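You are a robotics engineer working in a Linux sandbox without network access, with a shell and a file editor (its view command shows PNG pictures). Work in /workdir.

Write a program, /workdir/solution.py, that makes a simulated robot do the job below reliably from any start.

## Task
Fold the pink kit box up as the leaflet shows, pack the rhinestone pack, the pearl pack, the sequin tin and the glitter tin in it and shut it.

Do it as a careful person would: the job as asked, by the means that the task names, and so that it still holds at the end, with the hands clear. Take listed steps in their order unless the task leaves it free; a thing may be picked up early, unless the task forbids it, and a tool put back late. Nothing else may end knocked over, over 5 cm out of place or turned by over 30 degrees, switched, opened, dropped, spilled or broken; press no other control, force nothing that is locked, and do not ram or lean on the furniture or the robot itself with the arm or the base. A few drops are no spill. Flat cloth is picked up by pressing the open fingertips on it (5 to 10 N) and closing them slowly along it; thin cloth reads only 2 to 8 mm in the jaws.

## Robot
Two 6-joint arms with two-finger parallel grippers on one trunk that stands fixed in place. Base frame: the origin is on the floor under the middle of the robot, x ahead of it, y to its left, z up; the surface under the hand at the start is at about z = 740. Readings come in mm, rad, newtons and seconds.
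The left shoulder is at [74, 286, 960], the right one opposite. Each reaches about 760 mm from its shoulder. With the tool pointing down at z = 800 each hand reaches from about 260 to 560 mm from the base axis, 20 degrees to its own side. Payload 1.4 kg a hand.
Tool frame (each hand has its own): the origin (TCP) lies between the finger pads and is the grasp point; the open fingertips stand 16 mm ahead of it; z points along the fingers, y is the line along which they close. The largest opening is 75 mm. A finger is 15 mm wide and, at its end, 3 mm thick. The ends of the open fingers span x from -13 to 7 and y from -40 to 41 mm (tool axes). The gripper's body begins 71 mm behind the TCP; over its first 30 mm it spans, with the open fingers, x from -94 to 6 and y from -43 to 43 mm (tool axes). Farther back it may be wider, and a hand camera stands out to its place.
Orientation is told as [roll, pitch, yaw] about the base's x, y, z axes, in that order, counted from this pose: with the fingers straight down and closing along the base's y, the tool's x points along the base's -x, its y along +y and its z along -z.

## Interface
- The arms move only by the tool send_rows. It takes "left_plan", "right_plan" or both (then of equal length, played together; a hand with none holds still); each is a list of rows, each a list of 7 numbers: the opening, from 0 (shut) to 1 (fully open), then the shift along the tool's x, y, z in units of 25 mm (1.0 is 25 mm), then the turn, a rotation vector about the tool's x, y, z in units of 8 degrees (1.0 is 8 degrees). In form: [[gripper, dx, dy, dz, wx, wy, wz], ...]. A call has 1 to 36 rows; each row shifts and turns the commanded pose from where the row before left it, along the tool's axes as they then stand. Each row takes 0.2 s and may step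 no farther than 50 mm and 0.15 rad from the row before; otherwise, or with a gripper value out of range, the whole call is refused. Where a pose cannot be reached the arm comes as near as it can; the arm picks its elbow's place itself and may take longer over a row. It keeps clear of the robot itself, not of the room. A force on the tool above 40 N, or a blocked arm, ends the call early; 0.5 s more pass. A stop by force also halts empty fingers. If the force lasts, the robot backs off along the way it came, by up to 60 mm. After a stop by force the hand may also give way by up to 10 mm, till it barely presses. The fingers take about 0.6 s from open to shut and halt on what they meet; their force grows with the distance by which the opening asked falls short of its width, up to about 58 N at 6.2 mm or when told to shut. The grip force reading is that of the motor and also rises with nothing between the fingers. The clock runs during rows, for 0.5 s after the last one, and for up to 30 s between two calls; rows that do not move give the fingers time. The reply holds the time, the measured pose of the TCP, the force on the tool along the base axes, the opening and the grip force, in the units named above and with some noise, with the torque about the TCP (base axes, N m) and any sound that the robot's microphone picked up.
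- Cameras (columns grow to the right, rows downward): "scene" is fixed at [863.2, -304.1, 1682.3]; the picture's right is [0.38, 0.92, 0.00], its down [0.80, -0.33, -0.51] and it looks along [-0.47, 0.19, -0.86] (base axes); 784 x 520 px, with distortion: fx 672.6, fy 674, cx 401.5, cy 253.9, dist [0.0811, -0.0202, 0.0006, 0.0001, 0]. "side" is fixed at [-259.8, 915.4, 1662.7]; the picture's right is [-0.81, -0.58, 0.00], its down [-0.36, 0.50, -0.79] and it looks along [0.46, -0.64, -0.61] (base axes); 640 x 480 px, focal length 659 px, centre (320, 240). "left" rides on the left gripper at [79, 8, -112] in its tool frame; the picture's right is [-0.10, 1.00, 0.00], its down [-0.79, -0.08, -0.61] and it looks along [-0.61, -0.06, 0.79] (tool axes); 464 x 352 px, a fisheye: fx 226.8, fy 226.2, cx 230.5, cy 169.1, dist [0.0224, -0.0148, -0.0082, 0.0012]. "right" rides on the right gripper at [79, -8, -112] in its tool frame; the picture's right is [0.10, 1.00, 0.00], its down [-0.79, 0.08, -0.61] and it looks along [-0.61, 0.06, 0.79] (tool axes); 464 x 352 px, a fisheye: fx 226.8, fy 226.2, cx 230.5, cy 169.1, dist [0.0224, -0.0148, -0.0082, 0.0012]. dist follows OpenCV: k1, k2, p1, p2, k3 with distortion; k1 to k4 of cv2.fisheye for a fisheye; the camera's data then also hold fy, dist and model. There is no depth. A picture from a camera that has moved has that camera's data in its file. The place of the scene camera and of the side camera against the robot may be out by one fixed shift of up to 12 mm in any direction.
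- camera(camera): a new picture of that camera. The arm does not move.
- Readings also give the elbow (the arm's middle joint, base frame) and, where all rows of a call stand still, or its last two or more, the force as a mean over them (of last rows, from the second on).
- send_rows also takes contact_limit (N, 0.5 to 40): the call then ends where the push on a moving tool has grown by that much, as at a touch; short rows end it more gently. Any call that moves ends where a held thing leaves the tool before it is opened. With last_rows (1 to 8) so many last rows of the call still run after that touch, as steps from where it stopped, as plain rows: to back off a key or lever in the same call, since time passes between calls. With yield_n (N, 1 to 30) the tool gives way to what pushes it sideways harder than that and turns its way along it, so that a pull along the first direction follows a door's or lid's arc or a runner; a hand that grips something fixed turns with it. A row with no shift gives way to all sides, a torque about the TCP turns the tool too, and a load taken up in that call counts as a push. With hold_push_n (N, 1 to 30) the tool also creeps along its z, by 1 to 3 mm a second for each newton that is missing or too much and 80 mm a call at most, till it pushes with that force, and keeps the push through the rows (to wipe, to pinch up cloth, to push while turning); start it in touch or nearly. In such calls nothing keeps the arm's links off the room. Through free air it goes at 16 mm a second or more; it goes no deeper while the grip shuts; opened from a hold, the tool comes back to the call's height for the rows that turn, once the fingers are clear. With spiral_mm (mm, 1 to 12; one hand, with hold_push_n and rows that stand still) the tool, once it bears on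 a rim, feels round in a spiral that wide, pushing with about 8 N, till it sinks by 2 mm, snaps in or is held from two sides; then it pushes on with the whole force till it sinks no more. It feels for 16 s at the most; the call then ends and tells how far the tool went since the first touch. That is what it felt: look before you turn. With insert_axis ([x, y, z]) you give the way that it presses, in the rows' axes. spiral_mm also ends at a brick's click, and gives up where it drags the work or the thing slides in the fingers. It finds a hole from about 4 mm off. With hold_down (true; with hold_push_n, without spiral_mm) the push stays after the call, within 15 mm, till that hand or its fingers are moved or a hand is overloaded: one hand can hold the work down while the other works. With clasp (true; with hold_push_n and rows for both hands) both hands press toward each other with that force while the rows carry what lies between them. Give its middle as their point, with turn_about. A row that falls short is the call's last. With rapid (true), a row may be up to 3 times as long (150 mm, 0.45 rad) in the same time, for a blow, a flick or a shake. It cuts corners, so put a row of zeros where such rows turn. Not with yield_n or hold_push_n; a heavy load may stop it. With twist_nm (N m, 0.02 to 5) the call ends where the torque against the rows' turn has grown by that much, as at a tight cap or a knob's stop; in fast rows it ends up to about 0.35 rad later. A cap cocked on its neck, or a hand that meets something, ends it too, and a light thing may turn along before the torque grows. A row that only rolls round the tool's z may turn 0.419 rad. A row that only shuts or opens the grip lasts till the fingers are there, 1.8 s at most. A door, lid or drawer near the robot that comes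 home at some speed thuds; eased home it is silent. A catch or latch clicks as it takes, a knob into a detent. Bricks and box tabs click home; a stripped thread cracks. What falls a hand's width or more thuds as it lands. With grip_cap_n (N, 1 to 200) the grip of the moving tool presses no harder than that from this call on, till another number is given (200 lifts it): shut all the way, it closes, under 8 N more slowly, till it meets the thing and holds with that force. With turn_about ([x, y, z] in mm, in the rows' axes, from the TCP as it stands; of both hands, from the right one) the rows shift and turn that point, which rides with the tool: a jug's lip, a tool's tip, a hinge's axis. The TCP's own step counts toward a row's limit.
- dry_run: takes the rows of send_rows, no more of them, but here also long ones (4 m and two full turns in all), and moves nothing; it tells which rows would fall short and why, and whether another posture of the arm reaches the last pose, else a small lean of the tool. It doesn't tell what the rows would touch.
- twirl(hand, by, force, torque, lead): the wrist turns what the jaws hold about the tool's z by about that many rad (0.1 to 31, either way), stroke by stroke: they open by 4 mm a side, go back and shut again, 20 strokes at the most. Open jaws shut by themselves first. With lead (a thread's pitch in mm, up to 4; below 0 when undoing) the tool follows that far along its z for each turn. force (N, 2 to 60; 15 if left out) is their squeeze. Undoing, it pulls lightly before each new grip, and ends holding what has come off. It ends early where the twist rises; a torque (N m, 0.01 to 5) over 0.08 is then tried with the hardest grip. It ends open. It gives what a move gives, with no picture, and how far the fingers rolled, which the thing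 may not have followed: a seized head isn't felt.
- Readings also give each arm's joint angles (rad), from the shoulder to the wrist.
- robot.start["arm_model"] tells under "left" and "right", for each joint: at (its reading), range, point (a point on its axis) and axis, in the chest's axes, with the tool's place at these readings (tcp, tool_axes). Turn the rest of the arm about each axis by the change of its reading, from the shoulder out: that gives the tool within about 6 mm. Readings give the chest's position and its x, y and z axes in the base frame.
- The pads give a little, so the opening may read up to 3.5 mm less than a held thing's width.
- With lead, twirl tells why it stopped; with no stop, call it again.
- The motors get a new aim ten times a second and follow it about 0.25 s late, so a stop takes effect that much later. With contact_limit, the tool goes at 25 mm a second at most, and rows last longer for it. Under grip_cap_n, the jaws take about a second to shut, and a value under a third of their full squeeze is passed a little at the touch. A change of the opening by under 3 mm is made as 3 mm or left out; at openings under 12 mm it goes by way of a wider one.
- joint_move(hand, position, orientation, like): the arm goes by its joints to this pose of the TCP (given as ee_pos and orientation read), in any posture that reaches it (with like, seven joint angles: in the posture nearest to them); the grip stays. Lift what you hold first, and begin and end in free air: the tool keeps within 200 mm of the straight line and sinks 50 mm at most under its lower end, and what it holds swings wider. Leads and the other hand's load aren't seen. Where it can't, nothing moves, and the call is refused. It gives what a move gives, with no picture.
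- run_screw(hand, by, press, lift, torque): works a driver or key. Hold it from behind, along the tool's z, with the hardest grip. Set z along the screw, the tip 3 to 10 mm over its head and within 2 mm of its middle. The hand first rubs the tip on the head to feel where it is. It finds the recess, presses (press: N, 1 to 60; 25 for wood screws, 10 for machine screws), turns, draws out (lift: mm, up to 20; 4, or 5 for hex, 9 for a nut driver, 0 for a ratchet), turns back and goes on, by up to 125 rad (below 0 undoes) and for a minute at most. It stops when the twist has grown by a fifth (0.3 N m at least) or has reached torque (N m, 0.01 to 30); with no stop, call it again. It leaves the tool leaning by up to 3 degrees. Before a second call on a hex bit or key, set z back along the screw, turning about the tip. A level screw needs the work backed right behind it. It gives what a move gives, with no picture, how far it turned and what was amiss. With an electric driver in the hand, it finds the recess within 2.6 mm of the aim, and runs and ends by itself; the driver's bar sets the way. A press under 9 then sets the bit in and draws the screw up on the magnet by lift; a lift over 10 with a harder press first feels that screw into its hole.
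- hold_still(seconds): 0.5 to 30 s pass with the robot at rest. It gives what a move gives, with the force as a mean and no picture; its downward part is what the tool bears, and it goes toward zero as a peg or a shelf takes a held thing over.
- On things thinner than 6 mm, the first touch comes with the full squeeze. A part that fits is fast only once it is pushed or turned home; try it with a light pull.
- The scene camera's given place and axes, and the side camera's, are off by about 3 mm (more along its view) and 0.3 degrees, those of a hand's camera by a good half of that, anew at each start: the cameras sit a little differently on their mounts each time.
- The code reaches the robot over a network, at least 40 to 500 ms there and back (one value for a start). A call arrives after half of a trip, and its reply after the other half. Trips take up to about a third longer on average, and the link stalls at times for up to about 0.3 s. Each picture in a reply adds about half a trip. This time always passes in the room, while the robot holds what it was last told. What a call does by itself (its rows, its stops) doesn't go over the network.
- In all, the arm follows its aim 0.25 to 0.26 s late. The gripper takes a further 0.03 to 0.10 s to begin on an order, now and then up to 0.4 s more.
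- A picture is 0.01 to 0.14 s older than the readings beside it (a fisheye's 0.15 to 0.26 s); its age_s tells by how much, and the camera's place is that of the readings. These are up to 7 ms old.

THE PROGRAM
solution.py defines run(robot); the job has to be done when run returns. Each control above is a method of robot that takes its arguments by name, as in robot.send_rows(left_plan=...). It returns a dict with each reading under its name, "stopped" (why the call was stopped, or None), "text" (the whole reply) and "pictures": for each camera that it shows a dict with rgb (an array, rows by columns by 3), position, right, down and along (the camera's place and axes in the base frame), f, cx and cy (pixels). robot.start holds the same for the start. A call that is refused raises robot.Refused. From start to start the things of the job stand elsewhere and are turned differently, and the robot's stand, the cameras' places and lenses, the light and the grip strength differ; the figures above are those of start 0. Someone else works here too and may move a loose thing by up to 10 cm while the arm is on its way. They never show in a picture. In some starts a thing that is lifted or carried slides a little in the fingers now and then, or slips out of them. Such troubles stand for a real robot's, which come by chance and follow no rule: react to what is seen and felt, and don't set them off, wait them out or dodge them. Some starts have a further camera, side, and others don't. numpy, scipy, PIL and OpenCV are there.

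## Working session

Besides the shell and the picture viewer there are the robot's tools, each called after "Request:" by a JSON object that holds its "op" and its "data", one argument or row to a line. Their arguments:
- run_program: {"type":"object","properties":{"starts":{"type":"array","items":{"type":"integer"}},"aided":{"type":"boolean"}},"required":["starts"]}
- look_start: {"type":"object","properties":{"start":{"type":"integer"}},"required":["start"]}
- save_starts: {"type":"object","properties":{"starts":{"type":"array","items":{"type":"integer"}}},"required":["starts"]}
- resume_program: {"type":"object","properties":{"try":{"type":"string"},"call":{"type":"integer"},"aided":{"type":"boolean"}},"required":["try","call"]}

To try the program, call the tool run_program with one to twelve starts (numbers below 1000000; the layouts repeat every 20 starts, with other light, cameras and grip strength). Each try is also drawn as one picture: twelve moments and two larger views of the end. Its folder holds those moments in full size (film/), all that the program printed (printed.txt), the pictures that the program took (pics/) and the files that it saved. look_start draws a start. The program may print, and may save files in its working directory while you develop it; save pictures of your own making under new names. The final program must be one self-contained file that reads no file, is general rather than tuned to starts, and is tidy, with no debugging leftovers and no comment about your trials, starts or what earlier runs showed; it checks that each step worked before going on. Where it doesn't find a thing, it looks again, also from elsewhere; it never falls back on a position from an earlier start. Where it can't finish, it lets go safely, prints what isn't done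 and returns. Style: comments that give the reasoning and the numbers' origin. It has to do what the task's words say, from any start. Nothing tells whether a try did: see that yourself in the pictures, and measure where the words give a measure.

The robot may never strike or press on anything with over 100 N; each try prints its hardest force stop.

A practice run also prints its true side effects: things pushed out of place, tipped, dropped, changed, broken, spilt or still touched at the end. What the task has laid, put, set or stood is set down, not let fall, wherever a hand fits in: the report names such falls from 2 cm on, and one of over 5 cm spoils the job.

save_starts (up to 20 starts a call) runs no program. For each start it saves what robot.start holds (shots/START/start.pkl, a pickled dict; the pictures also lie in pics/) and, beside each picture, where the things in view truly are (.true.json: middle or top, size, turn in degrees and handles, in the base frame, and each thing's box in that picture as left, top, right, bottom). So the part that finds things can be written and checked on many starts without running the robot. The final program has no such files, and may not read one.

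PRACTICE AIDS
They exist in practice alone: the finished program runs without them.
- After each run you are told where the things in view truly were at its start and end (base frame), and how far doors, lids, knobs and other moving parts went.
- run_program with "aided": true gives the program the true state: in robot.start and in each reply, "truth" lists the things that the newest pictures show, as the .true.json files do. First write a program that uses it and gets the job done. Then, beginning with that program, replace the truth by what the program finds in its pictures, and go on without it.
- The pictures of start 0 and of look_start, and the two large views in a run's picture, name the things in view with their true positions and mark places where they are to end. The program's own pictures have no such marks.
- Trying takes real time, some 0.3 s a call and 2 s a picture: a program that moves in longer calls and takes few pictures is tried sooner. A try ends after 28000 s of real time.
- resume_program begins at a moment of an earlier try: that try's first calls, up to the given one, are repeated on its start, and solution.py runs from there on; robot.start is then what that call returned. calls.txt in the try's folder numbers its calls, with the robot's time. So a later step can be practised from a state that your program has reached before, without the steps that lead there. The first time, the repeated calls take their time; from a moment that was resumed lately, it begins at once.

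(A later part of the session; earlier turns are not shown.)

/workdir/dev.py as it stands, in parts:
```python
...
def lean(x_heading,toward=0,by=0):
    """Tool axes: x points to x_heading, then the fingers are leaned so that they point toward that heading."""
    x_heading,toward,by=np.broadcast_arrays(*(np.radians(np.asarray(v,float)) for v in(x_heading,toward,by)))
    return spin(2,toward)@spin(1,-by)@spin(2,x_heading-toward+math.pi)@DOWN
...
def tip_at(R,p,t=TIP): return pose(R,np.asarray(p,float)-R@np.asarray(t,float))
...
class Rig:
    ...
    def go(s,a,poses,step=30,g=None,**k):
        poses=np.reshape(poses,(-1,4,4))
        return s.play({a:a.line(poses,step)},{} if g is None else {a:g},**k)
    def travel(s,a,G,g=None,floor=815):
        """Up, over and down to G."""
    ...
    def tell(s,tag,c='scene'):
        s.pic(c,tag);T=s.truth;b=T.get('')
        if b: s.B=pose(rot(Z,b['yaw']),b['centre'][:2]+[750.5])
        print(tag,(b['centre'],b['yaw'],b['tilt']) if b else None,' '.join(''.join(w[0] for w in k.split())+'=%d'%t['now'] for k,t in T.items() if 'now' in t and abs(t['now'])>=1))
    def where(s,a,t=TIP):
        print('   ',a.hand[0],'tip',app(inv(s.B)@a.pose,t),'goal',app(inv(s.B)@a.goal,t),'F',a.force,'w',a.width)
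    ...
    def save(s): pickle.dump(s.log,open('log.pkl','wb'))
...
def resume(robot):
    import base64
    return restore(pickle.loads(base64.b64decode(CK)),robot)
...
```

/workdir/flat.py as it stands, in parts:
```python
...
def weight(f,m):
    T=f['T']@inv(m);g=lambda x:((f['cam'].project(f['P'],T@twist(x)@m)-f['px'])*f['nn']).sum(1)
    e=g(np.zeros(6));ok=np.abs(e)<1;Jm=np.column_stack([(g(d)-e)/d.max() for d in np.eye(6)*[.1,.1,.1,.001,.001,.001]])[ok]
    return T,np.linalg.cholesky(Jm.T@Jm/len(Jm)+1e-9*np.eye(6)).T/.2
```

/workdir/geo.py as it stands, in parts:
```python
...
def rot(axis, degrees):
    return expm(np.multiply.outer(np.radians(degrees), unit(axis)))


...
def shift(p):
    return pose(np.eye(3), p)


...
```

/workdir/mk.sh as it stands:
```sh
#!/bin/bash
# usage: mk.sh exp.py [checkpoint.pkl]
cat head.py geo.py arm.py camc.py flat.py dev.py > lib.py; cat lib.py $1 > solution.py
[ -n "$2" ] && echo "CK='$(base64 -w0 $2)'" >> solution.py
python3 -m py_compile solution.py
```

```bash
cd /workdir
cat > e7.py <<'E'
def run(robot):
    D=resume(robot);L,R=D.L,D.R
    try:
        def P(tilt,w,u,z,v=0):
            Rr=rot(Y,tilt)@lean(90);sg=np.sign(Rr[0,1]);return D.B@tip_at(Rr,[u,v,z],[-2.5,sg*(w/2+1.5),16])
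        t=lambda s:np.array([-2.5,s*(L.width/2+1.5),16])
        sg=np.sign(lean(90)[0,1])
        def w(): D.where(L,t(sg));D.where(L,t(-sg))
        D.travel(L,P(-3,75,-62,40),1);D.go(L,P(-3,75,-62,10),10);w()
        D.go(L,P(-3,75,-62,-10),4);w()
        D.go(L,P(-3,69,-63,-12),4,g=67/75);w();D.tell('pinched','left')
        for tilt,wd in((3,66),(10,63),(20,60),(30,56)):
            D.go(L,P(tilt,wd,-128-3+wd+3,-12),3,g=wd/75);w();print(D.r['left_grasp_force']);D.tell(f'tilt {tilt}','left')
        D.go(L,shift([0,0,40])@L.goal,5,g=1);D.tell('free','left')
    finally: D.save()
E
./mk.sh e7.py runs/009_start10/ck_cal.pkl
```

```text
(no output)
```

Request:
{"op": "resume_program", "data": {
  "try": "runs/009_start10",
  "call": 63,
  "aided": true
}}

```text
start 10: the program ran to its end; ended at 131 s after 15 calls; force stops 0; side effects: none; picture: runs/010_start10/film.png
truly, at the start (base frame, mm): pink kit box middle [385.0, 65.0, 750.0], turned -1.0 degrees; rhinestone pack middle [365.0, -179.0, 758.0], turned 112.0 degrees; pink kit box inside top [385.0, 67.0, 752.0], turned -1.0 degrees; pearl pack middle [265.0, -118.0, 758.0], turned -83.0 degrees; sequin tin middle [279.0, -210.0, 758.0], turned -78.0 degrees; glitter tin middle [260.0, -299.0, 758.0], turned 15.0 degrees; pink kit box left side middle [277.0, 67.0, 750.0], turned to -0.0 degrees (shut 90.0, open 0.0); pink kit box left front ear middle [275.0, -46.0, 750.0], turned to -0.0 degrees (shut 90.0, open 0.0); pink kit box front wall middle [383.0, -48.0, 750.0], turned to -0.0 degrees (shut 90.0, open 0.0); teal project board middle [385.0, 67.0, 744.0], turned -91.0 degrees; pink kit box wall top middle [383.0, -78.0, 750.0], turned to -0.0 degrees (shut 90.0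, open 0.0); pink kit box left back ear middle [278.0, 179.0, 750.0], turned to 0.0 degrees (shut 90.0, open 0.0); pink kit box inner wall middle [382.0, -107.0, 750.0], turned to -0.0 degrees (shut 90.0, open 0.0); pink kit box back wall middle [386.0, 179.0, 750.0], turned to -0.0 degrees (shut 90.0, open 0.0); pink kit box right side middle [493.0, 64.0, 750.0], turned to -0.0 degrees (shut 90.0, open 0.0); pink kit box right front ear middle [491.0, -49.0, 750.0], turned to -0.0 degrees (shut 90.0, open 0.0)
truly, at the end (base frame, mm): pink kit box middle [385.0, 65.0, 750.0], turned -1.0 degrees; rhinestone pack middle [365.0, -179.0, 758.0], turned 112.0 degrees; pink kit box inside top [385.0, 67.0, 752.0], turned -1.0 degrees; pearl pack middle [265.0, -118.0, 758.0], turned -83.0 degrees; sequin tin middle [279.0, -210.0, 758.0], turned -78.0 degrees; glitter tin middle [260.0, -299.0, 758.0], turned 15.0 degrees; pink kit box left side middle [277.0, 67.0, 751.0], turned to 0.0 degrees (shut 90.0, open 0.0); teal project board middle [385.0, 67.0, 744.0], turned -91.0 degrees; pink kit box left front ear middle [275.0, -46.0, 751.0], turned to 0.0 degrees (shut 90.0, open 0.0); pink kit box left back ear middle [278.0, 179.0, 751.0], turned to 0.0 degrees (shut 90.0, open 0.0); pink kit box front wall middle [383.0, -48.0, 750.0], turned to 0.0 degrees (shut 90.0, open 0.0); pink kit box back wall middle [386.0, 179.0, 751.0], turned to 0.0 degrees (shut 90.0, open 0.0); pink kit box wall top middle [383.0, -78.0, 750.0], turned to -0.0 degrees (shut 90.0, open 0.0); pink kit box inner wall middle [382.0, -107.0, 751.0], turned to -0.0 degrees (shut 90.0, open 0.0); pink kit box right side middle [493.0, 64.0, 750.0], turned to -0.0 degrees (shut 90.0,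 open 0.0); pink kit box left lid wing middle [290.0, 291.0, 751.0], turned to 0.0 degrees (shut 90.0, open 0.0)
truly, parts that move: pink kit box left side turns from 90 (shut) to 0 (open) degrees: -0 at the start, -0 to -0 on the way, 0 at the end; pink kit box left front ear turns from 90 (shut) to 0 (open) degrees: -0 at the start, -0 to -0 on the way, 0 at the end; pink kit box front wall turns from 90 (shut) to 0 (open) degrees: -0 at the start, -0 to -0 on the way, 0 at the end; pink kit box wall top turns from 90 (shut) to 0 (open) degrees: -0 at the start, -0 to -0 on the way, -0 at the end; pink kit box left back ear turns from 90 (shut) to 0 (open) degrees: 0 at the start, 0 to 0 on the way, 0 at the end; pink kit box inner wall turns from 90 (shut) to 0 (open) degrees: -0 at the start, -0 to -0 on the way, -0 at the end; pink kit box back wall turns from 90 (shut) to 0 (open) degrees: -0 at the start, -0 to -0 on the way, 0 at the end; pink kit box right side turns from 90 (shut) to 0 (open) degrees: -0 at the start, -0 to -0 on the way, -0 at the end
    l tip [-62.7  -0.2   9.6] goal [-62.   0.  10.] F [0.5 0.4 2. ] w 75.0
    l tip [-140.5    0.6    5.3] goal [-139.9    0.     5.9] F [0.5 0.4 2. ] w 75.0
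    l tip [-63.6  -0.1   2.6] goal [-62.1   0.  -10. ] F [ 0.8  0.3 12.5] w 74.8
    l tip [-141.3    0.8   -1.5] goal [-139.8    0.   -14.1] F [ 0.8  0.3 12.5] w 74.8
    l tip [-70.4   1.9   0.2] goal [-64.1   0.  -12.1] F [-5.8  2.1 11.8] w 66.7
    l tip [-140.     2.4   -2.3] goal [-133.8    0.   -15.7] F [-5.8  2.1 11.8] w 66.7
pinched ([385.0, 65.0, 750.0], -1.0, 0) 
    l tip [-69.6   0.7   0.5] goal [-61.8   0.  -12. ] F [-5.3  1.3  8.8] w 66.4
    l tip [-138.8    0.9    5.5] goal [-131.1    0.    -8.4] F [-5.3  1.3  8.8] w 66.4
0.0
tilt 3 ([385.0, 65.0, 750.0], -1.0, 0) 
    l tip [-70.2   0.4  -0.2] goal [-65.3   0.  -11.9] F [-3.8  1.7  6.5] w 62.3
    l tip [-134.3    0.3   12.1] goal [-129.7    0.    -0.6] F [-3.8  1.7  6.5] w 62.3
0.1
tilt 10 ([385.0, 65.0, 750.0], -1.0, 0) 
    l tip [-71.2   1.8   0.6] goal [-68.5   0.  -11.8] F [-2.8  2.7  5.9] w 59.0
    l tip [-129.3    1.5   22.4] goal [-126.7    0.     9.4] F [-2.8  2.7  5.9] w 59.0
0.1
tilt 20 ([385.0, 65.0, 750.0], -1.0, 0) 
    l tip [-72.1   1.3   0.7] goal [-72.   0. -12.] F [-2.4  1.7  6.4] w 55.9
    l tip [-123.     1.    30.3] goal [-123.1    0.    17.5] F [-2.4  1.7  6.4] w 55.9
0.0
tilt 30 ([385.0, 65.0, 750.0], -1.0, 0) 
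free ([385.0, 65.0, 750.0], -1.0, 0)
```

```bash
cd /workdir && ls && cat mk.sh && cat head.py geo.py && wc -l *.py
```

```text
__pycache__
a1.py
a2.py
a3.py
a4.py
a5.py
a6.py
a7.py
arm.py
arm_old.py
cal19.pkl
caldata.pkl
cam.py
camc.py
dev.py
dev0.py
e1.py
e2.py
e3.py
e4.py
e5.py
e6.py
e7.py
flat.py
geo.py
head.py
kin.py
lib.py
lib0.py
mk.sh
pics
runs
shots
solution.py
start0
tr.py
v
#!/bin/bash
# usage: mk.sh exp.py [checkpoint.pkl]
cat head.py geo.py arm.py camc.py flat.py dev.py > lib.py; cat lib.py $1 > solution.py
[ -n "$2" ] && echo "CK='$(base64 -w0 $2)'" >> solution.py
python3 -m py_compile solution.py
import math

import cv2
import numpy as np
from scipy.ndimage import map_coordinates
from scipy.optimize import least_squares
from scipy.spatial.transform import Rotation

# ---------------------------------------------------------------- geometry

X, Y, Z = np.eye(3)
DOWN = np.diag([-1.0, 1.0, -1.0])  # the tool's axes at orientation [0, 0, 0]


class Failed(Exception):
    """A step cannot be done, or did not work."""


def unit(v):
    v = np.asarray(v, float)
    return v / np.linalg.norm(v, axis=-1, keepdims=True)


def expm(w):
    return Rotation.from_rotvec(w).as_matrix()


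def rotvec(R):
    return Rotation.from_matrix(R).as_rotvec()


def spin(axis, angle):
    """Rotation(s) about the x, y or z axis (0, 1, 2), in rad."""
    angle = np.asarray(angle, float)
    R = np.zeros(angle.shape + (3, 3))
    i, j = (axis + 1) % 3, (axis + 2) % 3
    R[..., axis, axis] = 1
    R[..., i, i] = R[..., j, j] = np.cos(angle)
    R[..., j, i] = np.sin(angle)
    R[..., i, j] = -R[..., j, i]
    return R


def rot(axis, degrees):
    return expm(np.multiply.outer(np.radians(degrees), unit(axis)))


def pose(R, p):
    R, p = np.asarray(R, float), np.asarray(p, float)
    T = np.zeros(np.broadcast_shapes(R.shape[:-2], p.shape[:-1]) + (4, 4))
    T[..., :3, :3], T[..., :3, 3], T[..., 3, 3] = R, p, 1
    return T


def shift(p):
    return pose(np.eye(3), p)


def twist(x):
    return pose(expm(x[3:]), x[:3])


def inv(T):
    R = np.swapaxes(T[..., :3, :3], -1, -2)
    return pose(R, -(R @ T[..., :3, 3:])[..., 0])


def app(T, p):
    """Point(s) p moved by the pose(s) T."""
    p = np.asarray(p, float)
    if p.ndim == 1:
        return T[..., :3, :3] @ p + T[..., :3, 3]
    return p @ np.swapaxes(T[..., :3, :3], -1, -2) + T[..., None, :3, 3]


def square(M):
    """The rotation nearest to a matrix of rounded axes."""
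    U, _, V = np.linalg.svd(M)
    return U @ V


def between(A, B, t):
    """Pose(s) at the fraction(s) t of the straight way from A to B."""
    turn = np.multiply.outer(t, rotvec(A[:3, :3].T @ B[:3, :3]))
    return pose(A[:3, :3] @ expm(turn), A[:3, 3] + np.multiply.outer(t, B[:3, 3] - A[:3, 3]))


def gap(A, B):
    """Distance (mm) and angle (rad) between two poses."""
    return np.linalg.norm(A[:3, 3] - B[:3, 3]), np.linalg.norm(rotvec(A[:3, :3].T @ B[:3, :3]))


def heading(v):
    return math.degrees(math.atan2(v[1], v[0]))


def wrap(degrees):
    return (degrees + 180) % 360 - 180


    22 a1.py
    53 a2.py
    24 a3.py
    34 a4.py
    14 a5.py
    31 a6.py
    29 a7.py
   204 arm.py
   162 arm_old.py
    28 cam.py
    47 camc.py
   124 dev.py
    22 dev0.py
    36 e1.py
    21 e2.py
     9 e3.py
    17 e4.py
    18 e5.py
    28 e6.py
    15 e7.py
    35 flat.py
    92 geo.py
     8 head.py
    54 kin.py
   510 lib.py
    82 lib0.py
   526 solution.py
     7 tr.py
  2252 total
```

```bash
cd /workdir && cat arm.py camc.py
```

```text
# ---------------------------------------------------------------- the arms

JOINTS = [0, 1, 3, 4, 5, 6]  # the third of the seven readings is a dummy

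# The readings come from the motors, so the true hand lies elsewhere. What explains that, with the
# spread expected of each part: joint zeros, joint scales, sag (rad per m of lever), backlash,
# the place of the arm's foot and that of the tool.
ERROR_SPREAD = np.r_[[0.03, 0.03, 0.03, 0.07, 0.05, 0.05], [0.008] * 6, [0.01, 0.02, 0.02, 0.08, 0.08, 0.08],
                     [0.0015] * 6, [25.0] * 3, [0.012] * 3, [1.5] * 3, [0.006] * 3]
ERROR_MEAN = np.r_[[0, 0.01, 0.01, 0.04, 0, 0], [0] * 12, [-0.0027, -0.001, -0.001, -0.0015, -0.0005, -0.0005],
                   [20, 0, 0], [0] * 9]

# Balls that cover an arm: link (upper arm, forearm, two wrist links), place on the link, radius.
ARM_BALLS = np.array([
    [1, 130, 0, 0, 35], [1, 200, 0, 0, 35], [1, 264, 0, 0, 45], [2, 40, 0, 40, 40], [2, 90, 0, 38, 32],
    [2, 140, 0, 22, 35], [2, 195, 0, 12, 32], [2, 255, 0, -2, 49], [3, 39, 0, -26, 28], [3, 70, 0, -79, 34],
    [3, 19, 0, -79, 31], [4, 0, 0, 0, 33], [4, 0, 0, -32, 32]], float)
# Balls that cover the hand, in tool axes: place, radius, and how the ball moves with the jaws.
HAND_BALLS = np.array(
    [[-42, 0, -108, 32, 0], [84, 0, -116, 14, 0], [55, 0, -122, 8, 0], [25, 0, -128, 8, 0]]
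    + [[x, s * y, z, r, s * jaw] for s in (1, -1) for x, y, z, r, jaw in [
        (-78, 27, -86, 17, 0), (-44, 27, -86, 17, 0), (-10, 27, -86, 17, 0),
        (-6, 14, -58, 14, 1), (-32, 13, -58, 14, 1), (-58, 11, -60, 13, 1), (-84, 9, -62, 11, 1),
        (-4, 9, -34, 10, 1), (-22, 8, -32, 10, 1), (-40, 7, -40, 9, 1),
        (0, 5, -14, 6, 1), (-12, 5, -14, 6, 1), (-24, 5, -17, 6, 1), (1, 3, 0, 4, 1), (-13, 3, -1, 4, 1)]], float)


class Arm:
    """One arm: its kinematics, its errors as far as they are known, and what it was last told."""

    def __init__(self, start, hand):
        self.hand, self.side = hand, 1 if hand == "left" else -1
        self.take_model(start["arm_model"][hand], pose(square(np.array(start["chest axes"]).T), start["chest position"]))
        self.set_errors(np.zeros(len(ERROR_MEAN)))
        self.lag = np.array([5, 13, 11, 13, 10, 9]) / 1000  # rad that friction holds each joint back
        self.droop = np.zeros(6)
        self.grip = 1.0
        self.way = np.zeros(6)  # the way each joint last turned
        self.shots = []
        self.read(start)
        self.rebase()

    def take_model(self, model, chest):
        """Brings the given joints into the form: yaw, three pitches in one plane, swing, roll."""
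        points = app(chest, np.array(model["point"])[JOINTS])
        axes = unit(np.array(model["axis"])[JOINTS] @ chest[:3, :3].T)
        tool = chest @ pose(square(np.array(model["tool_axes"]).T), model["tcp"])
        self.q0, self.limits = np.array(model["at"])[JOINTS], np.array(model["range"])[JOINTS]
        out = np.cross(axes[1], Z)
        out *= np.sign(out @ (points[3] - points[0]))
        self.foot = points[0] * [1, 1, 0]
        plane = pose(spin(2, math.atan2(out[1], out[0])), self.foot)
        p, a, tool = app(inv(plane), points), axes @ plane[:3, :3], inv(plane) @ tool
        forward = a[4] * np.sign(a[4] @ (p[4] - p[3]))
        wrist = p[4] + forward * (forward @ (p[5] - p[4]))  # where the last two axes cross
        pitch = [math.atan2(-v[2], v[0]) for v in (p[2] - p[1], p[3] - p[2], forward)]
        hand = spin(1, -pitch[2]) @ tool[:3, :3] @ DOWN
        self.t0 = np.array([math.atan2(out[1], out[0]), pitch[0], pitch[1] - pitch[0], pitch[2] - pitch[1],
                            math.atan2(-hand[1, 2], hand[2, 2]), math.atan2(-hand[0, 1], hand[0, 0])])
        self.sign = np.sign([a[0, 2], a[1, 1], a[2, 1], a[3, 1], a[4] @ forward, -a[5] @ tool[:3, 2]])
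        self.steps = np.array([self.foot, p[1] * [1, 0, 1], X * np.linalg.norm(p[2] - p[1]), X * np.linalg.norm(p[3] - p[2]),
                               spin(1, -pitch[2]) @ (wrist - p[3]) * [1, 0, 1], np.zeros(3)])
        self.tool = np.eye(4)
        self.tool = inv(self.links(self.q0)[5]) @ plane @ tool

    def set_errors(self, e):
        self.errors = e
        self.backlash = e[18:24]
        self.foot_error = shift(self.foot + 900 * Z) @ twist(e[24:30]) @ shift(-self.foot - 900 * Z)
        self.tool_error = twist(e[30:36])

    def read(self, reply):
        self.motors = np.array(reply[self.hand + "_joint angles"])[JOINTS]
        self.width = reply[self.hand + "_width"]
        self.force = np.array(reply[self.hand + "_force"])

    def rebase(self):
        """After a stop the robot takes the measured pose as its command."""
        self.q_goal = self.q
        self.q_command = self.motors.copy()
        self.command = self.nominal(self.motors)

    @property
    def q(self):
        return self.motors + self.backlash * self.way

    @property
    def pose(self):
        return self.fk(self.q)

    @property
    def goal(self):
        return self.fk(self.q_goal)

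    def links(self, q):
        t = self.t0 + self.sign * (np.asarray(q) - self.q0)
        frames, T = [], np.eye(4)
        for i, axis in enumerate((2, 1, 1, 1, 0, 2)):
            T = T @ pose(spin(axis, t[..., i]), self.steps[i])
            frames.append(T)
        return frames

    def nominal(self, q):
        """The tool's pose as the robot reckons it."""
        return self.links(q)[5] @ self.tool

    def levers(self, q):
        """Lever (m) of the hand's weight about each joint."""
        frames = self.links(q)
        weight = app(frames[5] @ self.tool, [-35, 0, -110])
        return self.sign * np.stack([(np.cross(weight - T[..., :3, 3], -Z) * T[..., :3, axis]).sum(-1)
                                     for T, axis in zip(frames, (2, 1, 1, 1, 0, 2))], -1) / 1000

    def bend(self, q):
        e = self.errors
        return e[:6] + e[6:12] * (q - self.q0) + e[12:18] * self.levers(q)

    def true_links(self, q):
        return [self.foot_error @ T for T in self.links(q + self.bend(q))]

    def fk(self, q):
        """The tool's true pose."""
        return self.true_links(q)[5] @ self.tool @ self.tool_error

    def ik(self, G):
        """Joint angles for true pose(s), and how far (rad) they stay from the joints' ends."""
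        F = inv(self.foot_error) @ G @ inv(self.tool @ self.tool_error)
        w = F[..., :3, 3] - self.foot
        yaw = np.arctan2(w[..., 1], w[..., 0])
        R = spin(2, -yaw) @ F[..., :3, :3]
        pitch = np.arctan2(R[..., 0, 2], R[..., 2, 2])
        swing = np.arcsin(np.clip(-R[..., 1, 2], -1, 1))
        roll = np.arctan2(R[..., 1, 0], R[..., 1, 1])
        offset = spin(1, pitch) @ self.steps[4] + self.steps[1]
        out, down = np.hypot(w[..., 0], w[..., 1]) - offset[..., 0], offset[..., 2] - w[..., 2]
        l1, l2 = self.steps[2, 0], self.steps[3, 0]
        stretch = (out ** 2 + down ** 2 - l1 ** 2 - l2 ** 2) / (2 * l1 * l2)
        elbow = np.arccos(np.clip(stretch, -1, 1))
        shoulder = np.arctan2(down, out) - np.arctan2(l2 * np.sin(elbow), l1 + l2 * np.cos(elbow))
        t = np.stack([yaw, shoulder, elbow, pitch - shoulder - elbow, swing, roll], -1)
        true = self.q0 + self.sign * (t - self.t0)
        q = true - self.bend(true - self.bend(true))
        spare = np.minimum(q - self.limits[:, 0], self.limits[:, 1] - q).min(-1)
        return q, np.minimum(spare, 3 * (0.97 - stretch))  # a straight elbow counts as an end

    def balls(self, q, width, nominal=False):
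        """Middles and radii of the balls that cover arm and hand."""
        frames = self.links(q) if nominal else self.true_links(q)
        arm = [app(frames[int(b[0])], b[1:4])[..., None, :] for b in ARM_BALLS]
        hand = HAND_BALLS[:, :3] + np.outer(HAND_BALLS[:, 4] * width / 2, Y)
        return np.concatenate(arm + [app(frames[5] @ self.tool, hand)], -2), np.r_[ARM_BALLS[:, 4], HAND_BALLS[:, 3]]

    def line(self, poses, step, start=None):
        """Joint angles, one set a row, along straight lines through these poses."""
        A, way = self.goal if start is None else start, []
        for B in poses:
            distance, angle = gap(A, B)
            n = max(1, math.ceil(distance / step - 0.05), math.ceil(angle / min(0.1, step / 100)))
            way.append(between(A, B, np.arange(1, n + 1) / n))
            A = B
        q, spare = self.ik(np.concatenate(way))
        if spare.min() < 0.035:
            raise Failed(f"the {self.hand} arm does not reach {A[:3, 3].round()}")
        return list(q)

    def swing(self, q1, step=35, q0=None):
        """Joint angles, one set a row, straight in the joints."""
        q0 = self.q_goal if q0 is None else q0
        distance, angle = gap(self.fk(q0), self.fk(q1))
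        n = max(1, math.ceil(1.2 * distance / step), math.ceil(angle / 0.09), math.ceil(np.abs(q1 - q0).max() / 0.1))
        return list(np.linspace(q0, q1, n + 1)[1:])

    def rows(self, path, grips):
        """Rows for these joint angles. Each joint is told more by what friction and backlash take."""
        rows = []
        for q, grip in zip(path, grips):
            self.way = np.clip(self.way + (q - self.q_goal) / 0.002, -1, 1)
            self.q_goal = q
            self.q_command = np.clip(q + (self.lag - self.backlash) * self.way + self.droop,
                                     self.limits[:, 0] + 0.02, self.limits[:, 1] - 0.02)
            T = self.nominal(self.q_command)
            distance, angle = gap(self.command, T)
            T = between(self.command, T, min(1, 49 / max(distance, 1e-6), 0.147 / max(angle, 1e-6)))
            step, self.command = inv(self.command) @ T, T
            rows.append([float(v) for v in np.r_[grip, step[:3, 3] / 25, np.degrees(rotvec(step[:3, :3])) / 8]])
        return rows

    def calibrate(self):
        """Fits the errors to the shots: tool poses seen by the hand camera, each with its weight matrix."""
        motors, ways, seen, weights = (np.array(x) for x in zip(*self.shots))
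        unseen, at_start = inv(seen), self.nominal(self.q0)[:3, 3]

        def misfit(x):
            self.set_errors(ERROR_MEAN + x * ERROR_SPREAD)
            T = self.fk(np.vstack([motors + self.backlash * ways, self.q0]))
            D = unseen @ T[:-1]
            e = weights @ np.concatenate([D[:, :3, 3], rotvec(D[:, :3, :3])], 1)[..., None]
            # In the start posture the fingertips are only some millimetres from their reading.
            return np.r_[e.ravel(), (T[-1, :3, 3] - at_start) / 7, x]

        fit = least_squares(misfit, (self.errors - ERROR_MEAN) / ERROR_SPREAD, loss="soft_l1", f_scale=2.5)
        return np.linalg.norm(misfit(fit.x)[:6 * len(seen)].reshape(-1, 6), axis=1)


# ---------------------------------------------------------------- cameras

class Cam:
    """One picture with its lens. T is the camera's pose (right, down, along), at first as given."""

    def __init__(self, picture):
        self.rgb = picture["rgb"]
        self.f = np.array([picture["f"], picture.get("fy", picture["f"])])
        self.c = np.array([picture["cx"], picture["cy"]])
        self.fisheye = picture.get("model") == "fisheye"
        self.dist = np.array(picture.get("dist", np.zeros(5)), float)
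        axes = np.column_stack([picture["right"], picture["down"], picture["along"]])
        self.T = pose(square(axes), picture["position"])

    def project(self, points, T=None):
        p = app(inv(self.T if T is None else T), np.atleast_2d(points))
        k = self.dist
        if self.fisheye:
            r = np.hypot(p[..., 0], p[..., 1]) + 1e-9
            t = np.arctan2(r, p[..., 2])
            t2 = np.minimum(t * t, 2.0)
            scale = t * (1 + t2 * (k[0] + t2 * (k[1] + t2 * (k[2] + t2 * k[3])))) / r
            return p[..., :2] * scale[..., None] * self.f + self.c
        depth = np.maximum(p[..., 2], 1.0)
        x, y = p[..., 0] / depth, p[..., 1] / depth
        r2 = np.minimum(x * x + y * y, 1.5)
        scale = 1 + r2 * (k[0] + r2 * (k[1] + r2 * k[4]))
        return np.stack([x * scale + 2 * k[2] * x * y + k[3] * (r2 + 2 * x * x),
                         y * scale + k[2] * (r2 + 2 * y * y) + 2 * k[3] * x * y], -1) * self.f + self.c

    def rays(self, pixels):
        """Unit directions, in the camera's axes, of these pixels."""
        n, k = (np.atleast_2d(pixels) - self.c) / self.f, self.dist
        if self.fisheye:
            r = t = np.linalg.norm(n, axis=1) + 1e-9
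            for _ in range(8):
                t2 = np.minimum(t * t, 2.0)
                t = r / (1 + t2 * (k[0] + t2 * (k[1] + t2 * (k[2] + t2 * k[3]))))
            return np.column_stack([n * (np.sin(t) / r)[:, None], np.cos(t)])
        n = cv2.undistortPoints(n[:, None], np.eye(3), k)[:, 0]
        return unit(np.column_stack([n, np.ones(len(n))]))

    def on_plane(self, pixels, z):
        d = self.rays(pixels) @ self.T[:3, :3].T
        return self.T[:3, 3] + d * ((z - self.T[2, 3]) / d[:, 2])[:, None]
```

```bash
cd /workdir && cat flat.py dev.py e7.py
```

```text
HALF=[(0,-197),(25,-197),None,(29,-200),(61,-200),None,(64,-197),(76,-197),(79.7,-143),None,(84.5,-142.7),(122.3,-142.7),(132.7,-122.7),(132.7,-84),None,(134.4,-82),(134.4,84),None,(132.7,86),(132.7,124.7),(122.3,144.3),(86,144.3),None,(87.7,150),(96.3,156.7),(110,175),(121,196.7),(121,281.3),(79,297.3),None,(72.3,305.3),(59.3,349.3),(0,349.3)]
def outline(step=5):
    P=[];N=[]
    for s in(1,-1):
        for a,b in zip(HALF[:-1],HALF[1:]):
            if a is None or b is None: continue
            a=np.array(a,float);b=np.array(b,float);l=np.linalg.norm(b-a)
            if l<8: continue
            t=(b-a)/l
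            for d in np.arange(3,l-2,step):
                p=a+t*d;P.append([s*p[0],p[1],1.5]);N.append([s*t[1],-t[0],0])
    return np.array(P),np.array(N)
def flat_fit(c,B,T=None,ranges=(22,12,6,3,2)):
    P0,N=outline();P0=app(B,P0);N=N@B[:3,:3].T;T=c.T.copy() if T is None else T
    im=cv2.GaussianBlur(c.rgb.astype('f4'),(0,0),0.7)
    for rng in ranges:
        P=P0-np.outer(((T[:3,3]-P0)*N).sum(1)>0,[0,0,2.0])
        p=c.project(P,T);t=c.project(P+np.cross([0,0,1],N),T)-p;n=np.column_stack([t[:,1],-t[:,0]]);n/=np.linalg.norm(n,axis=1)[:,None]+1e-9
        n*=np.sign(((c.project(P+N,T)-p)*n).sum(1))[:,None]
        s=np.arange(-rng-3,rng+3.1,.5);Xs=p[:,None]+s[None,:,None]*n[:,None]
        pr=np.stack([map_coordinates(im[...,k],[Xs[...,1],Xs[...,0]],order=1) for k in range(3)],-1)
        g=pr[:,4:-8,0]-pr[:,8:-4,0];ins=pr[:,:-12];out=pr[:,12:]
        ok=(out[...,1]>out[...,0]+12)&(ins[...,0]>ins[...,1]-3)&(ins[...,0]>130)
        i=np.clip(np.argmax(g*ok,1),1,g.shape[1]-2);a=np.arange(len(i));good=(g*ok)[a,i]>25
        y0,y1,y2=g[a,i-1],g[a,i],g[a,i+1];d=s[6:-6][i]+np.clip(0.5*(y0-y2)/np.minimum(y0-2*y1+y2,-1e-3),-1,1)*.5
        q=(p+n*d[:,None])[good];nn=n[good];PP=P[good]
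        if good.sum()<30: return None
        f=lambda x:np.r_[((c.project(PP,T@pose(expm(x[3:]/200),x[:3]))-q)*nn).sum(1),x*.03]
        r=least_squares(f,np.zeros(6),loss='cauchy',f_scale=max(.5,rng/6));T=T@pose(expm(r.x[3:]/200),r.x[:3])
    return dict(T=T,n=good.sum(),res=np.median(np.abs(r.fun)),P=PP,px=q,nn=nn,cam=c)

def weight(f,m):
    T=f['T']@inv(m);g=lambda x:((f['cam'].project(f['P'],T@twist(x)@m)-f['px'])*f['nn']).sum(1)
    e=g(np.zeros(6));ok=np.abs(e)<1;Jm=np.column_stack([(g(d)-e)/d.max() for d in np.eye(6)*[.1,.1,.1,.001,.001,.001]])[ok]
    return T,np.linalg.cholesky(Jm.T@Jm/len(Jm)+1e-9*np.eye(6)).T/.2
import pickle
np.set_printoptions(precision=1,suppress=True,linewidth=200)
TIP=np.array([-2.5,0,16.])
def lean(x_heading,toward=0,by=0):
    """Tool axes: x points to x_heading, then the fingers are leaned so that they point toward that heading."""
    x_heading,toward,by=np.broadcast_arrays(*(np.radians(np.asarray(v,float)) for v in(x_heading,toward,by)))
    return spin(2,toward)@spin(1,-by)@spin(2,x_heading-toward+math.pi)@DOWN
def grid(*axes): return [g.ravel() for g in np.meshgrid(*axes,indexing='ij')]
def tip_at(R,p,t=TIP): return pose(R,np.asarray(p,float)-R@np.asarray(t,float))
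NA=len(ARM_BALLS)
def apart(p,r,p2,r2):
    d=np.sqrt(np.maximum((p**2).sum(-1)[...,:,None]+(p2**2).sum(-1)[...,None,:]-2*p@np.swapaxes(p2,-1,-2),0))
    return (d-r[:,None]-r2).min((-1,-2))
class Rig:
    def __init__(s,robot):
        s.robot=robot;st=robot.start;s.L=Arm(st,'left');s.R=Arm(st,'right');s.arms={'left':s.L,'right':s.R};s.log=[];s.r=robot.start;s.calls=0
    def other(s,a): return s.R if a is s.L else s.L
    def room(s,a,q,width):
        p,r=a.balls(q,width)
        bar=np.hypot(np.maximum(p[...,0]-162,0),np.maximum(p[...,2]-860,0))-r
        sh=np.hypot(p[...,0]-70,p[...,1]-a.side*295)-r-55
        b=app(inv(s.B0),p);leaf=(175-b[...,0])*.9+(b[...,2]+10)*.42-r
        floor=np.where(r>9,p[...,2]-r-752,99)
        return np.minimum(np.minimum(bar[...,7:].min(-1),sh[...,8:].min(-1)),np.minimum(leaf.min(-1),floor.min(-1)))
    def mutual(s,a,q,w,qo,wo):
        o=s.other(a);return np.minimum(apart(*a.balls(q,w),*o.balls(qo,wo)),apart(*[x[...,:NA+4,:] if x.ndim>1 else x[:NA+4] for x in a.balls(q,w,True)+o.balls(qo,wo,True)]))
    def choose(s,a,G,cost,width,others=None,wo=75,tag=''):
        """G: candidates x waypoints."""
        q,spare=a.ik(G);spare=spare.min(1);ok=np.flatnonzero(spare>.08)
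        if not len(ok): raise Failed('no reach '+tag)
        c=s.room(a,q[ok],width).min(1);cost=np.broadcast_to(cost,spare.shape)
        if others is not None:
            for qo in others: c=np.minimum(c,s.mutual(a,q[ok],width,qo,wo).min(1))
        score=cost[ok]+np.maximum(0,.3-spare[ok])*60+np.maximum(0,25-c)*.6+np.maximum(0,8-c)*10;i=np.argmin(score)
        print('   choose',tag,a.hand,len(ok),'clear',round(c[i]),'spare',round(spare[ok[i]],2),'cost',round(cost[ok[i]]))
        if c[i]<0: raise Failed('no room '+tag)
        return ok[i],q[ok[i]]
    def play(s,paths,grips={},**k):
        n=max(len(p) for p in paths.values())
        for a in paths: paths[a]=list(paths[a])+[paths[a][-1] if len(paths[a]) else a.q_goal]*(n-len(paths[a]))
        G={}
        for a in paths:
            g=grips.get(a,a.grip);G[a]=list(g)+[g[-1]]*(n-len(g)) if np.ndim(g) else [g]*n;a.grip=G[a][-1]
        for i in range(0,n,36):
            r=s.robot.send_rows(**{a.hand+'_plan':a.rows(p[i:i+36],G[a][i:i+36]) for a,p in paths.items()},**k);s.r=r;s.calls+=1
            for a in s.arms.values(): a.read(r)
            bad=[x for x in r if 'out of reach' in x]
            snd=[l for l in r['text'].split('\n') if not l.startswith(('left','right','chest','clock'))]
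            if snd: print('TEXT',snd)
            if r['stopped'] or bad:
                print('STOP',r['stopped'],[(x[:5],r[x][:90]) for x in bad])
                for a in paths: a.rebase()
                if bad: raise Failed('short')
                break
        s.log.append(('move',{a.hand:(a.motors.copy(),a.q_goal.copy(),a.q_command.copy(),a.way.copy(),a.force,a.width) for a in paths},r['clock']))
        return r
    def go(s,a,poses,step=30,g=None,**k):
        poses=np.reshape(poses,(-1,4,4))
        return s.play({a:a.line(poses,step)},{} if g is None else {a:g},**k)
    def travel(s,a,G,g=None,floor=815):
        """Up, over and down to G."""
        o=s.other(a);A=a.goal;best=None
        def low(T): p,r=a.balls(a.ik(T)[0],75);return (p[:,2]-r).min()
        for extra,aside in((0,0),(30,0),(0,60),(0,130),(60,60),(60,130),(0,200)):
            try:
                up=[shift(Z*max(0,floor+extra-low(T)))@T for T in(A,G)]
                q1,q2=a.ik(up[0])[0],a.ik(up[1])[0];mid=(q1+q2)/2;mid[0]+=a.sign[0]*a.side*aside/400
                for _ in range(12):
                    p,r=a.balls(mid,75)
                    if (p[:,2]-r).min()>floor+extra: break
                    mid[1]-=.04
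                over=a.swing(mid,40,q1)+a.swing(q2,40,mid)
                path=(a.line([up[0]],25) if up[0][2,3]>A[2,3] else[])+over+(a.line([G],20,up[1]) if up[1][2,3]>G[2,3] else[])
            except Failed: continue
            Q=np.array(over);w=max(a.width,75*(g or 0));c=min(s.room(a,Q,w).min(),s.mutual(a,Q,w,o.q,o.width).min())
            if best is None or c>best[0]+3: best=c,path
            if c>15: break
        if best is None or best[0]<0: raise Failed(f'no way {best and best[0]}')
        return s.play({a:best[1]},{} if g is None else {a:g})
    def park(s,a,g=None): return s.travel(a,pose(lean(180+a.side*10,a.side*10,10),[330,a.side*(380 if a.side<0 else 450),900]),g)
    def pic(s,c,tag=''):
        r=s.robot.camera(camera=c);s.calls+=1;s.truth={t['name'].replace('pink kit box','').strip():t for t in r.get('truth',[])}
        s.log.append(('pic',c,tag,r['pictures'][c],{h:(a.q.copy(),a.pose,a.width,a.motors.copy(),a.way.copy()) for h,a in s.arms.items()},s.truth));return Cam(r['pictures'][c])
    def tell(s,tag,c='scene'):
        s.pic(c,tag);T=s.truth;b=T.get('')
        if b: s.B=pose(rot(Z,b['yaw']),b['centre'][:2]+[750.5])
        print(tag,(b['centre'],b['yaw'],b['tilt']) if b else None,' '.join(''.join(w[0] for w in k.split())+'=%d'%t['now'] for k,t in T.items() if 'now' in t and abs(t['now'])>=1))
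    def where(s,a,t=TIP):
        print('   ',a.hand[0],'tip',app(inv(s.B)@a.pose,t),'goal',app(inv(s.B)@a.goal,t),'F',a.force,'w',a.width)
    def mark(s,name):
        d={k:v for k,v in s.__dict__.items() if k not in('robot','log','r','L','R','arms','truth')}
        pickle.dump(dict(rig=d,arms={h:a.__dict__ for h,a in s.arms.items()}),open(f'ck_{name}.pkl','wb'));print('MARK',name,s.calls)
    def save(s): pickle.dump(s.log,open('log.pkl','wb'))
def restore(c,robot=None):
    D=Rig.__new__(Rig);D.__dict__.update(c['rig']);D.robot=robot;D.log=[];D.arms={}
    for h,d in c['arms'].items(): a=Arm.__new__(Arm);a.__dict__=d;D.arms[h]=a
    D.L,D.R=D.arms['left'],D.arms['right'];return D
def resume(robot):
    import base64
    return restore(pickle.loads(base64.b64decode(CK)),robot)
def truth_box(T):
    t=[x for x in T if x['name']=='pink kit box'][0];return pose(rot(Z,t['yaw']),t['centre'][:2]+[750.5])
def shot(D,a,c,ranges=(22,12,6,3,2)):
    m=inv(a.nominal(a.motors))@c.T;f=flat_fit(c,D.B,a.pose@m,ranges)
    if f and f['res']<.4 and f['n']>60 and gap(f['T'],a.pose@m)[0]<45: a.shots.append((a.motors.copy(),a.way.copy(),*weight(f,m)));return a.calibrate()
def cal_all(D):
    rng=np.random.default_rng(0);B=D.B
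    for a in(D.L,D.R): print(shot(D,a,Cam(D.robot.start['pictures'][a.hand]),(35,22,12,6,3,2)));a.rebase()
    for a,o in((D.R,D.L),(D.L,D.R)):
        D.park(o);n=0
        while len(a.shots)<11 and n<3000:
            n+=1;h=150 if len(a.shots)<3 else rng.uniform(50,110);p=app(B,[rng.uniform(-130,130),rng.uniform(-150,200 if a.side>0 else 100),h]);az=heading(p-a.foot)
            G=pose(lean(az+180+rng.uniform(-80,80),az+rng.uniform(-70,70),rng.uniform(0,45)),p);q,sp=a.ik(G)
            if sp<.2 or min(D.room(a,q,75),D.mutual(a,q,75,o.q,75))<40: continue
            try: D.travel(a,G,floor=790)
            except Failed: continue
            D.go(a,a.goal);e=shot(D,a,D.pic(a.hand,'cal'))
        print(a.hand,'cal',e)
def hold(D,a,pts,others,wo,opening=1.0,depth=12):
    """Press the open fingertips on the card."""
    xh,tw,by,k=grid(np.arange(0,360,15),[0],[-10,0,10,20,30,40],np.arange(len(pts)));R=lean(xh,xh+180,by)
    G=np.stack([D.B@tip_at(R,np.c_[np.array(pts)[k],np.full(len(k),z)]) for z in(50,1.5)],1)
    i,q=D.choose(a,G,k*3+by*.05,75*opening,others,wo,'hold');print('   hold',pts[k[i]],xh[i],by[i])
    D.travel(a,G[i,0],opening);D.go(a,[shift(Z*8)@G[i,1]],12);D.go(a,shift(-Z*depth)@G[i,1],4);D.where(a)
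def run(robot):
    D=resume(robot);L,R=D.L,D.R
    try:
        def P(tilt,w,u,z,v=0):
            Rr=rot(Y,tilt)@lean(90);sg=np.sign(Rr[0,1]);return D.B@tip_at(Rr,[u,v,z],[-2.5,sg*(w/2+1.5),16])
        t=lambda s:np.array([-2.5,s*(L.width/2+1.5),16])
        sg=np.sign(lean(90)[0,1])
        def w(): D.where(L,t(sg));D.where(L,t(-sg))
        D.travel(L,P(-3,75,-62,40),1);D.go(L,P(-3,75,-62,10),10);w()
        D.go(L,P(-3,75,-62,-10),4);w()
        D.go(L,P(-3,69,-63,-12),4,g=67/75);w();D.tell('pinched','left')
        for tilt,wd in((3,66),(10,63),(20,60),(30,56)):
            D.go(L,P(tilt,wd,-128-3+wd+3,-12),3,g=wd/75);w();print(D.r['left_grasp_force']);D.tell(f'tilt {tilt}','left')
        D.go(L,shift([0,0,40])@L.goal,5,g=1);D.tell('free','left')
    finally: D.save()
```

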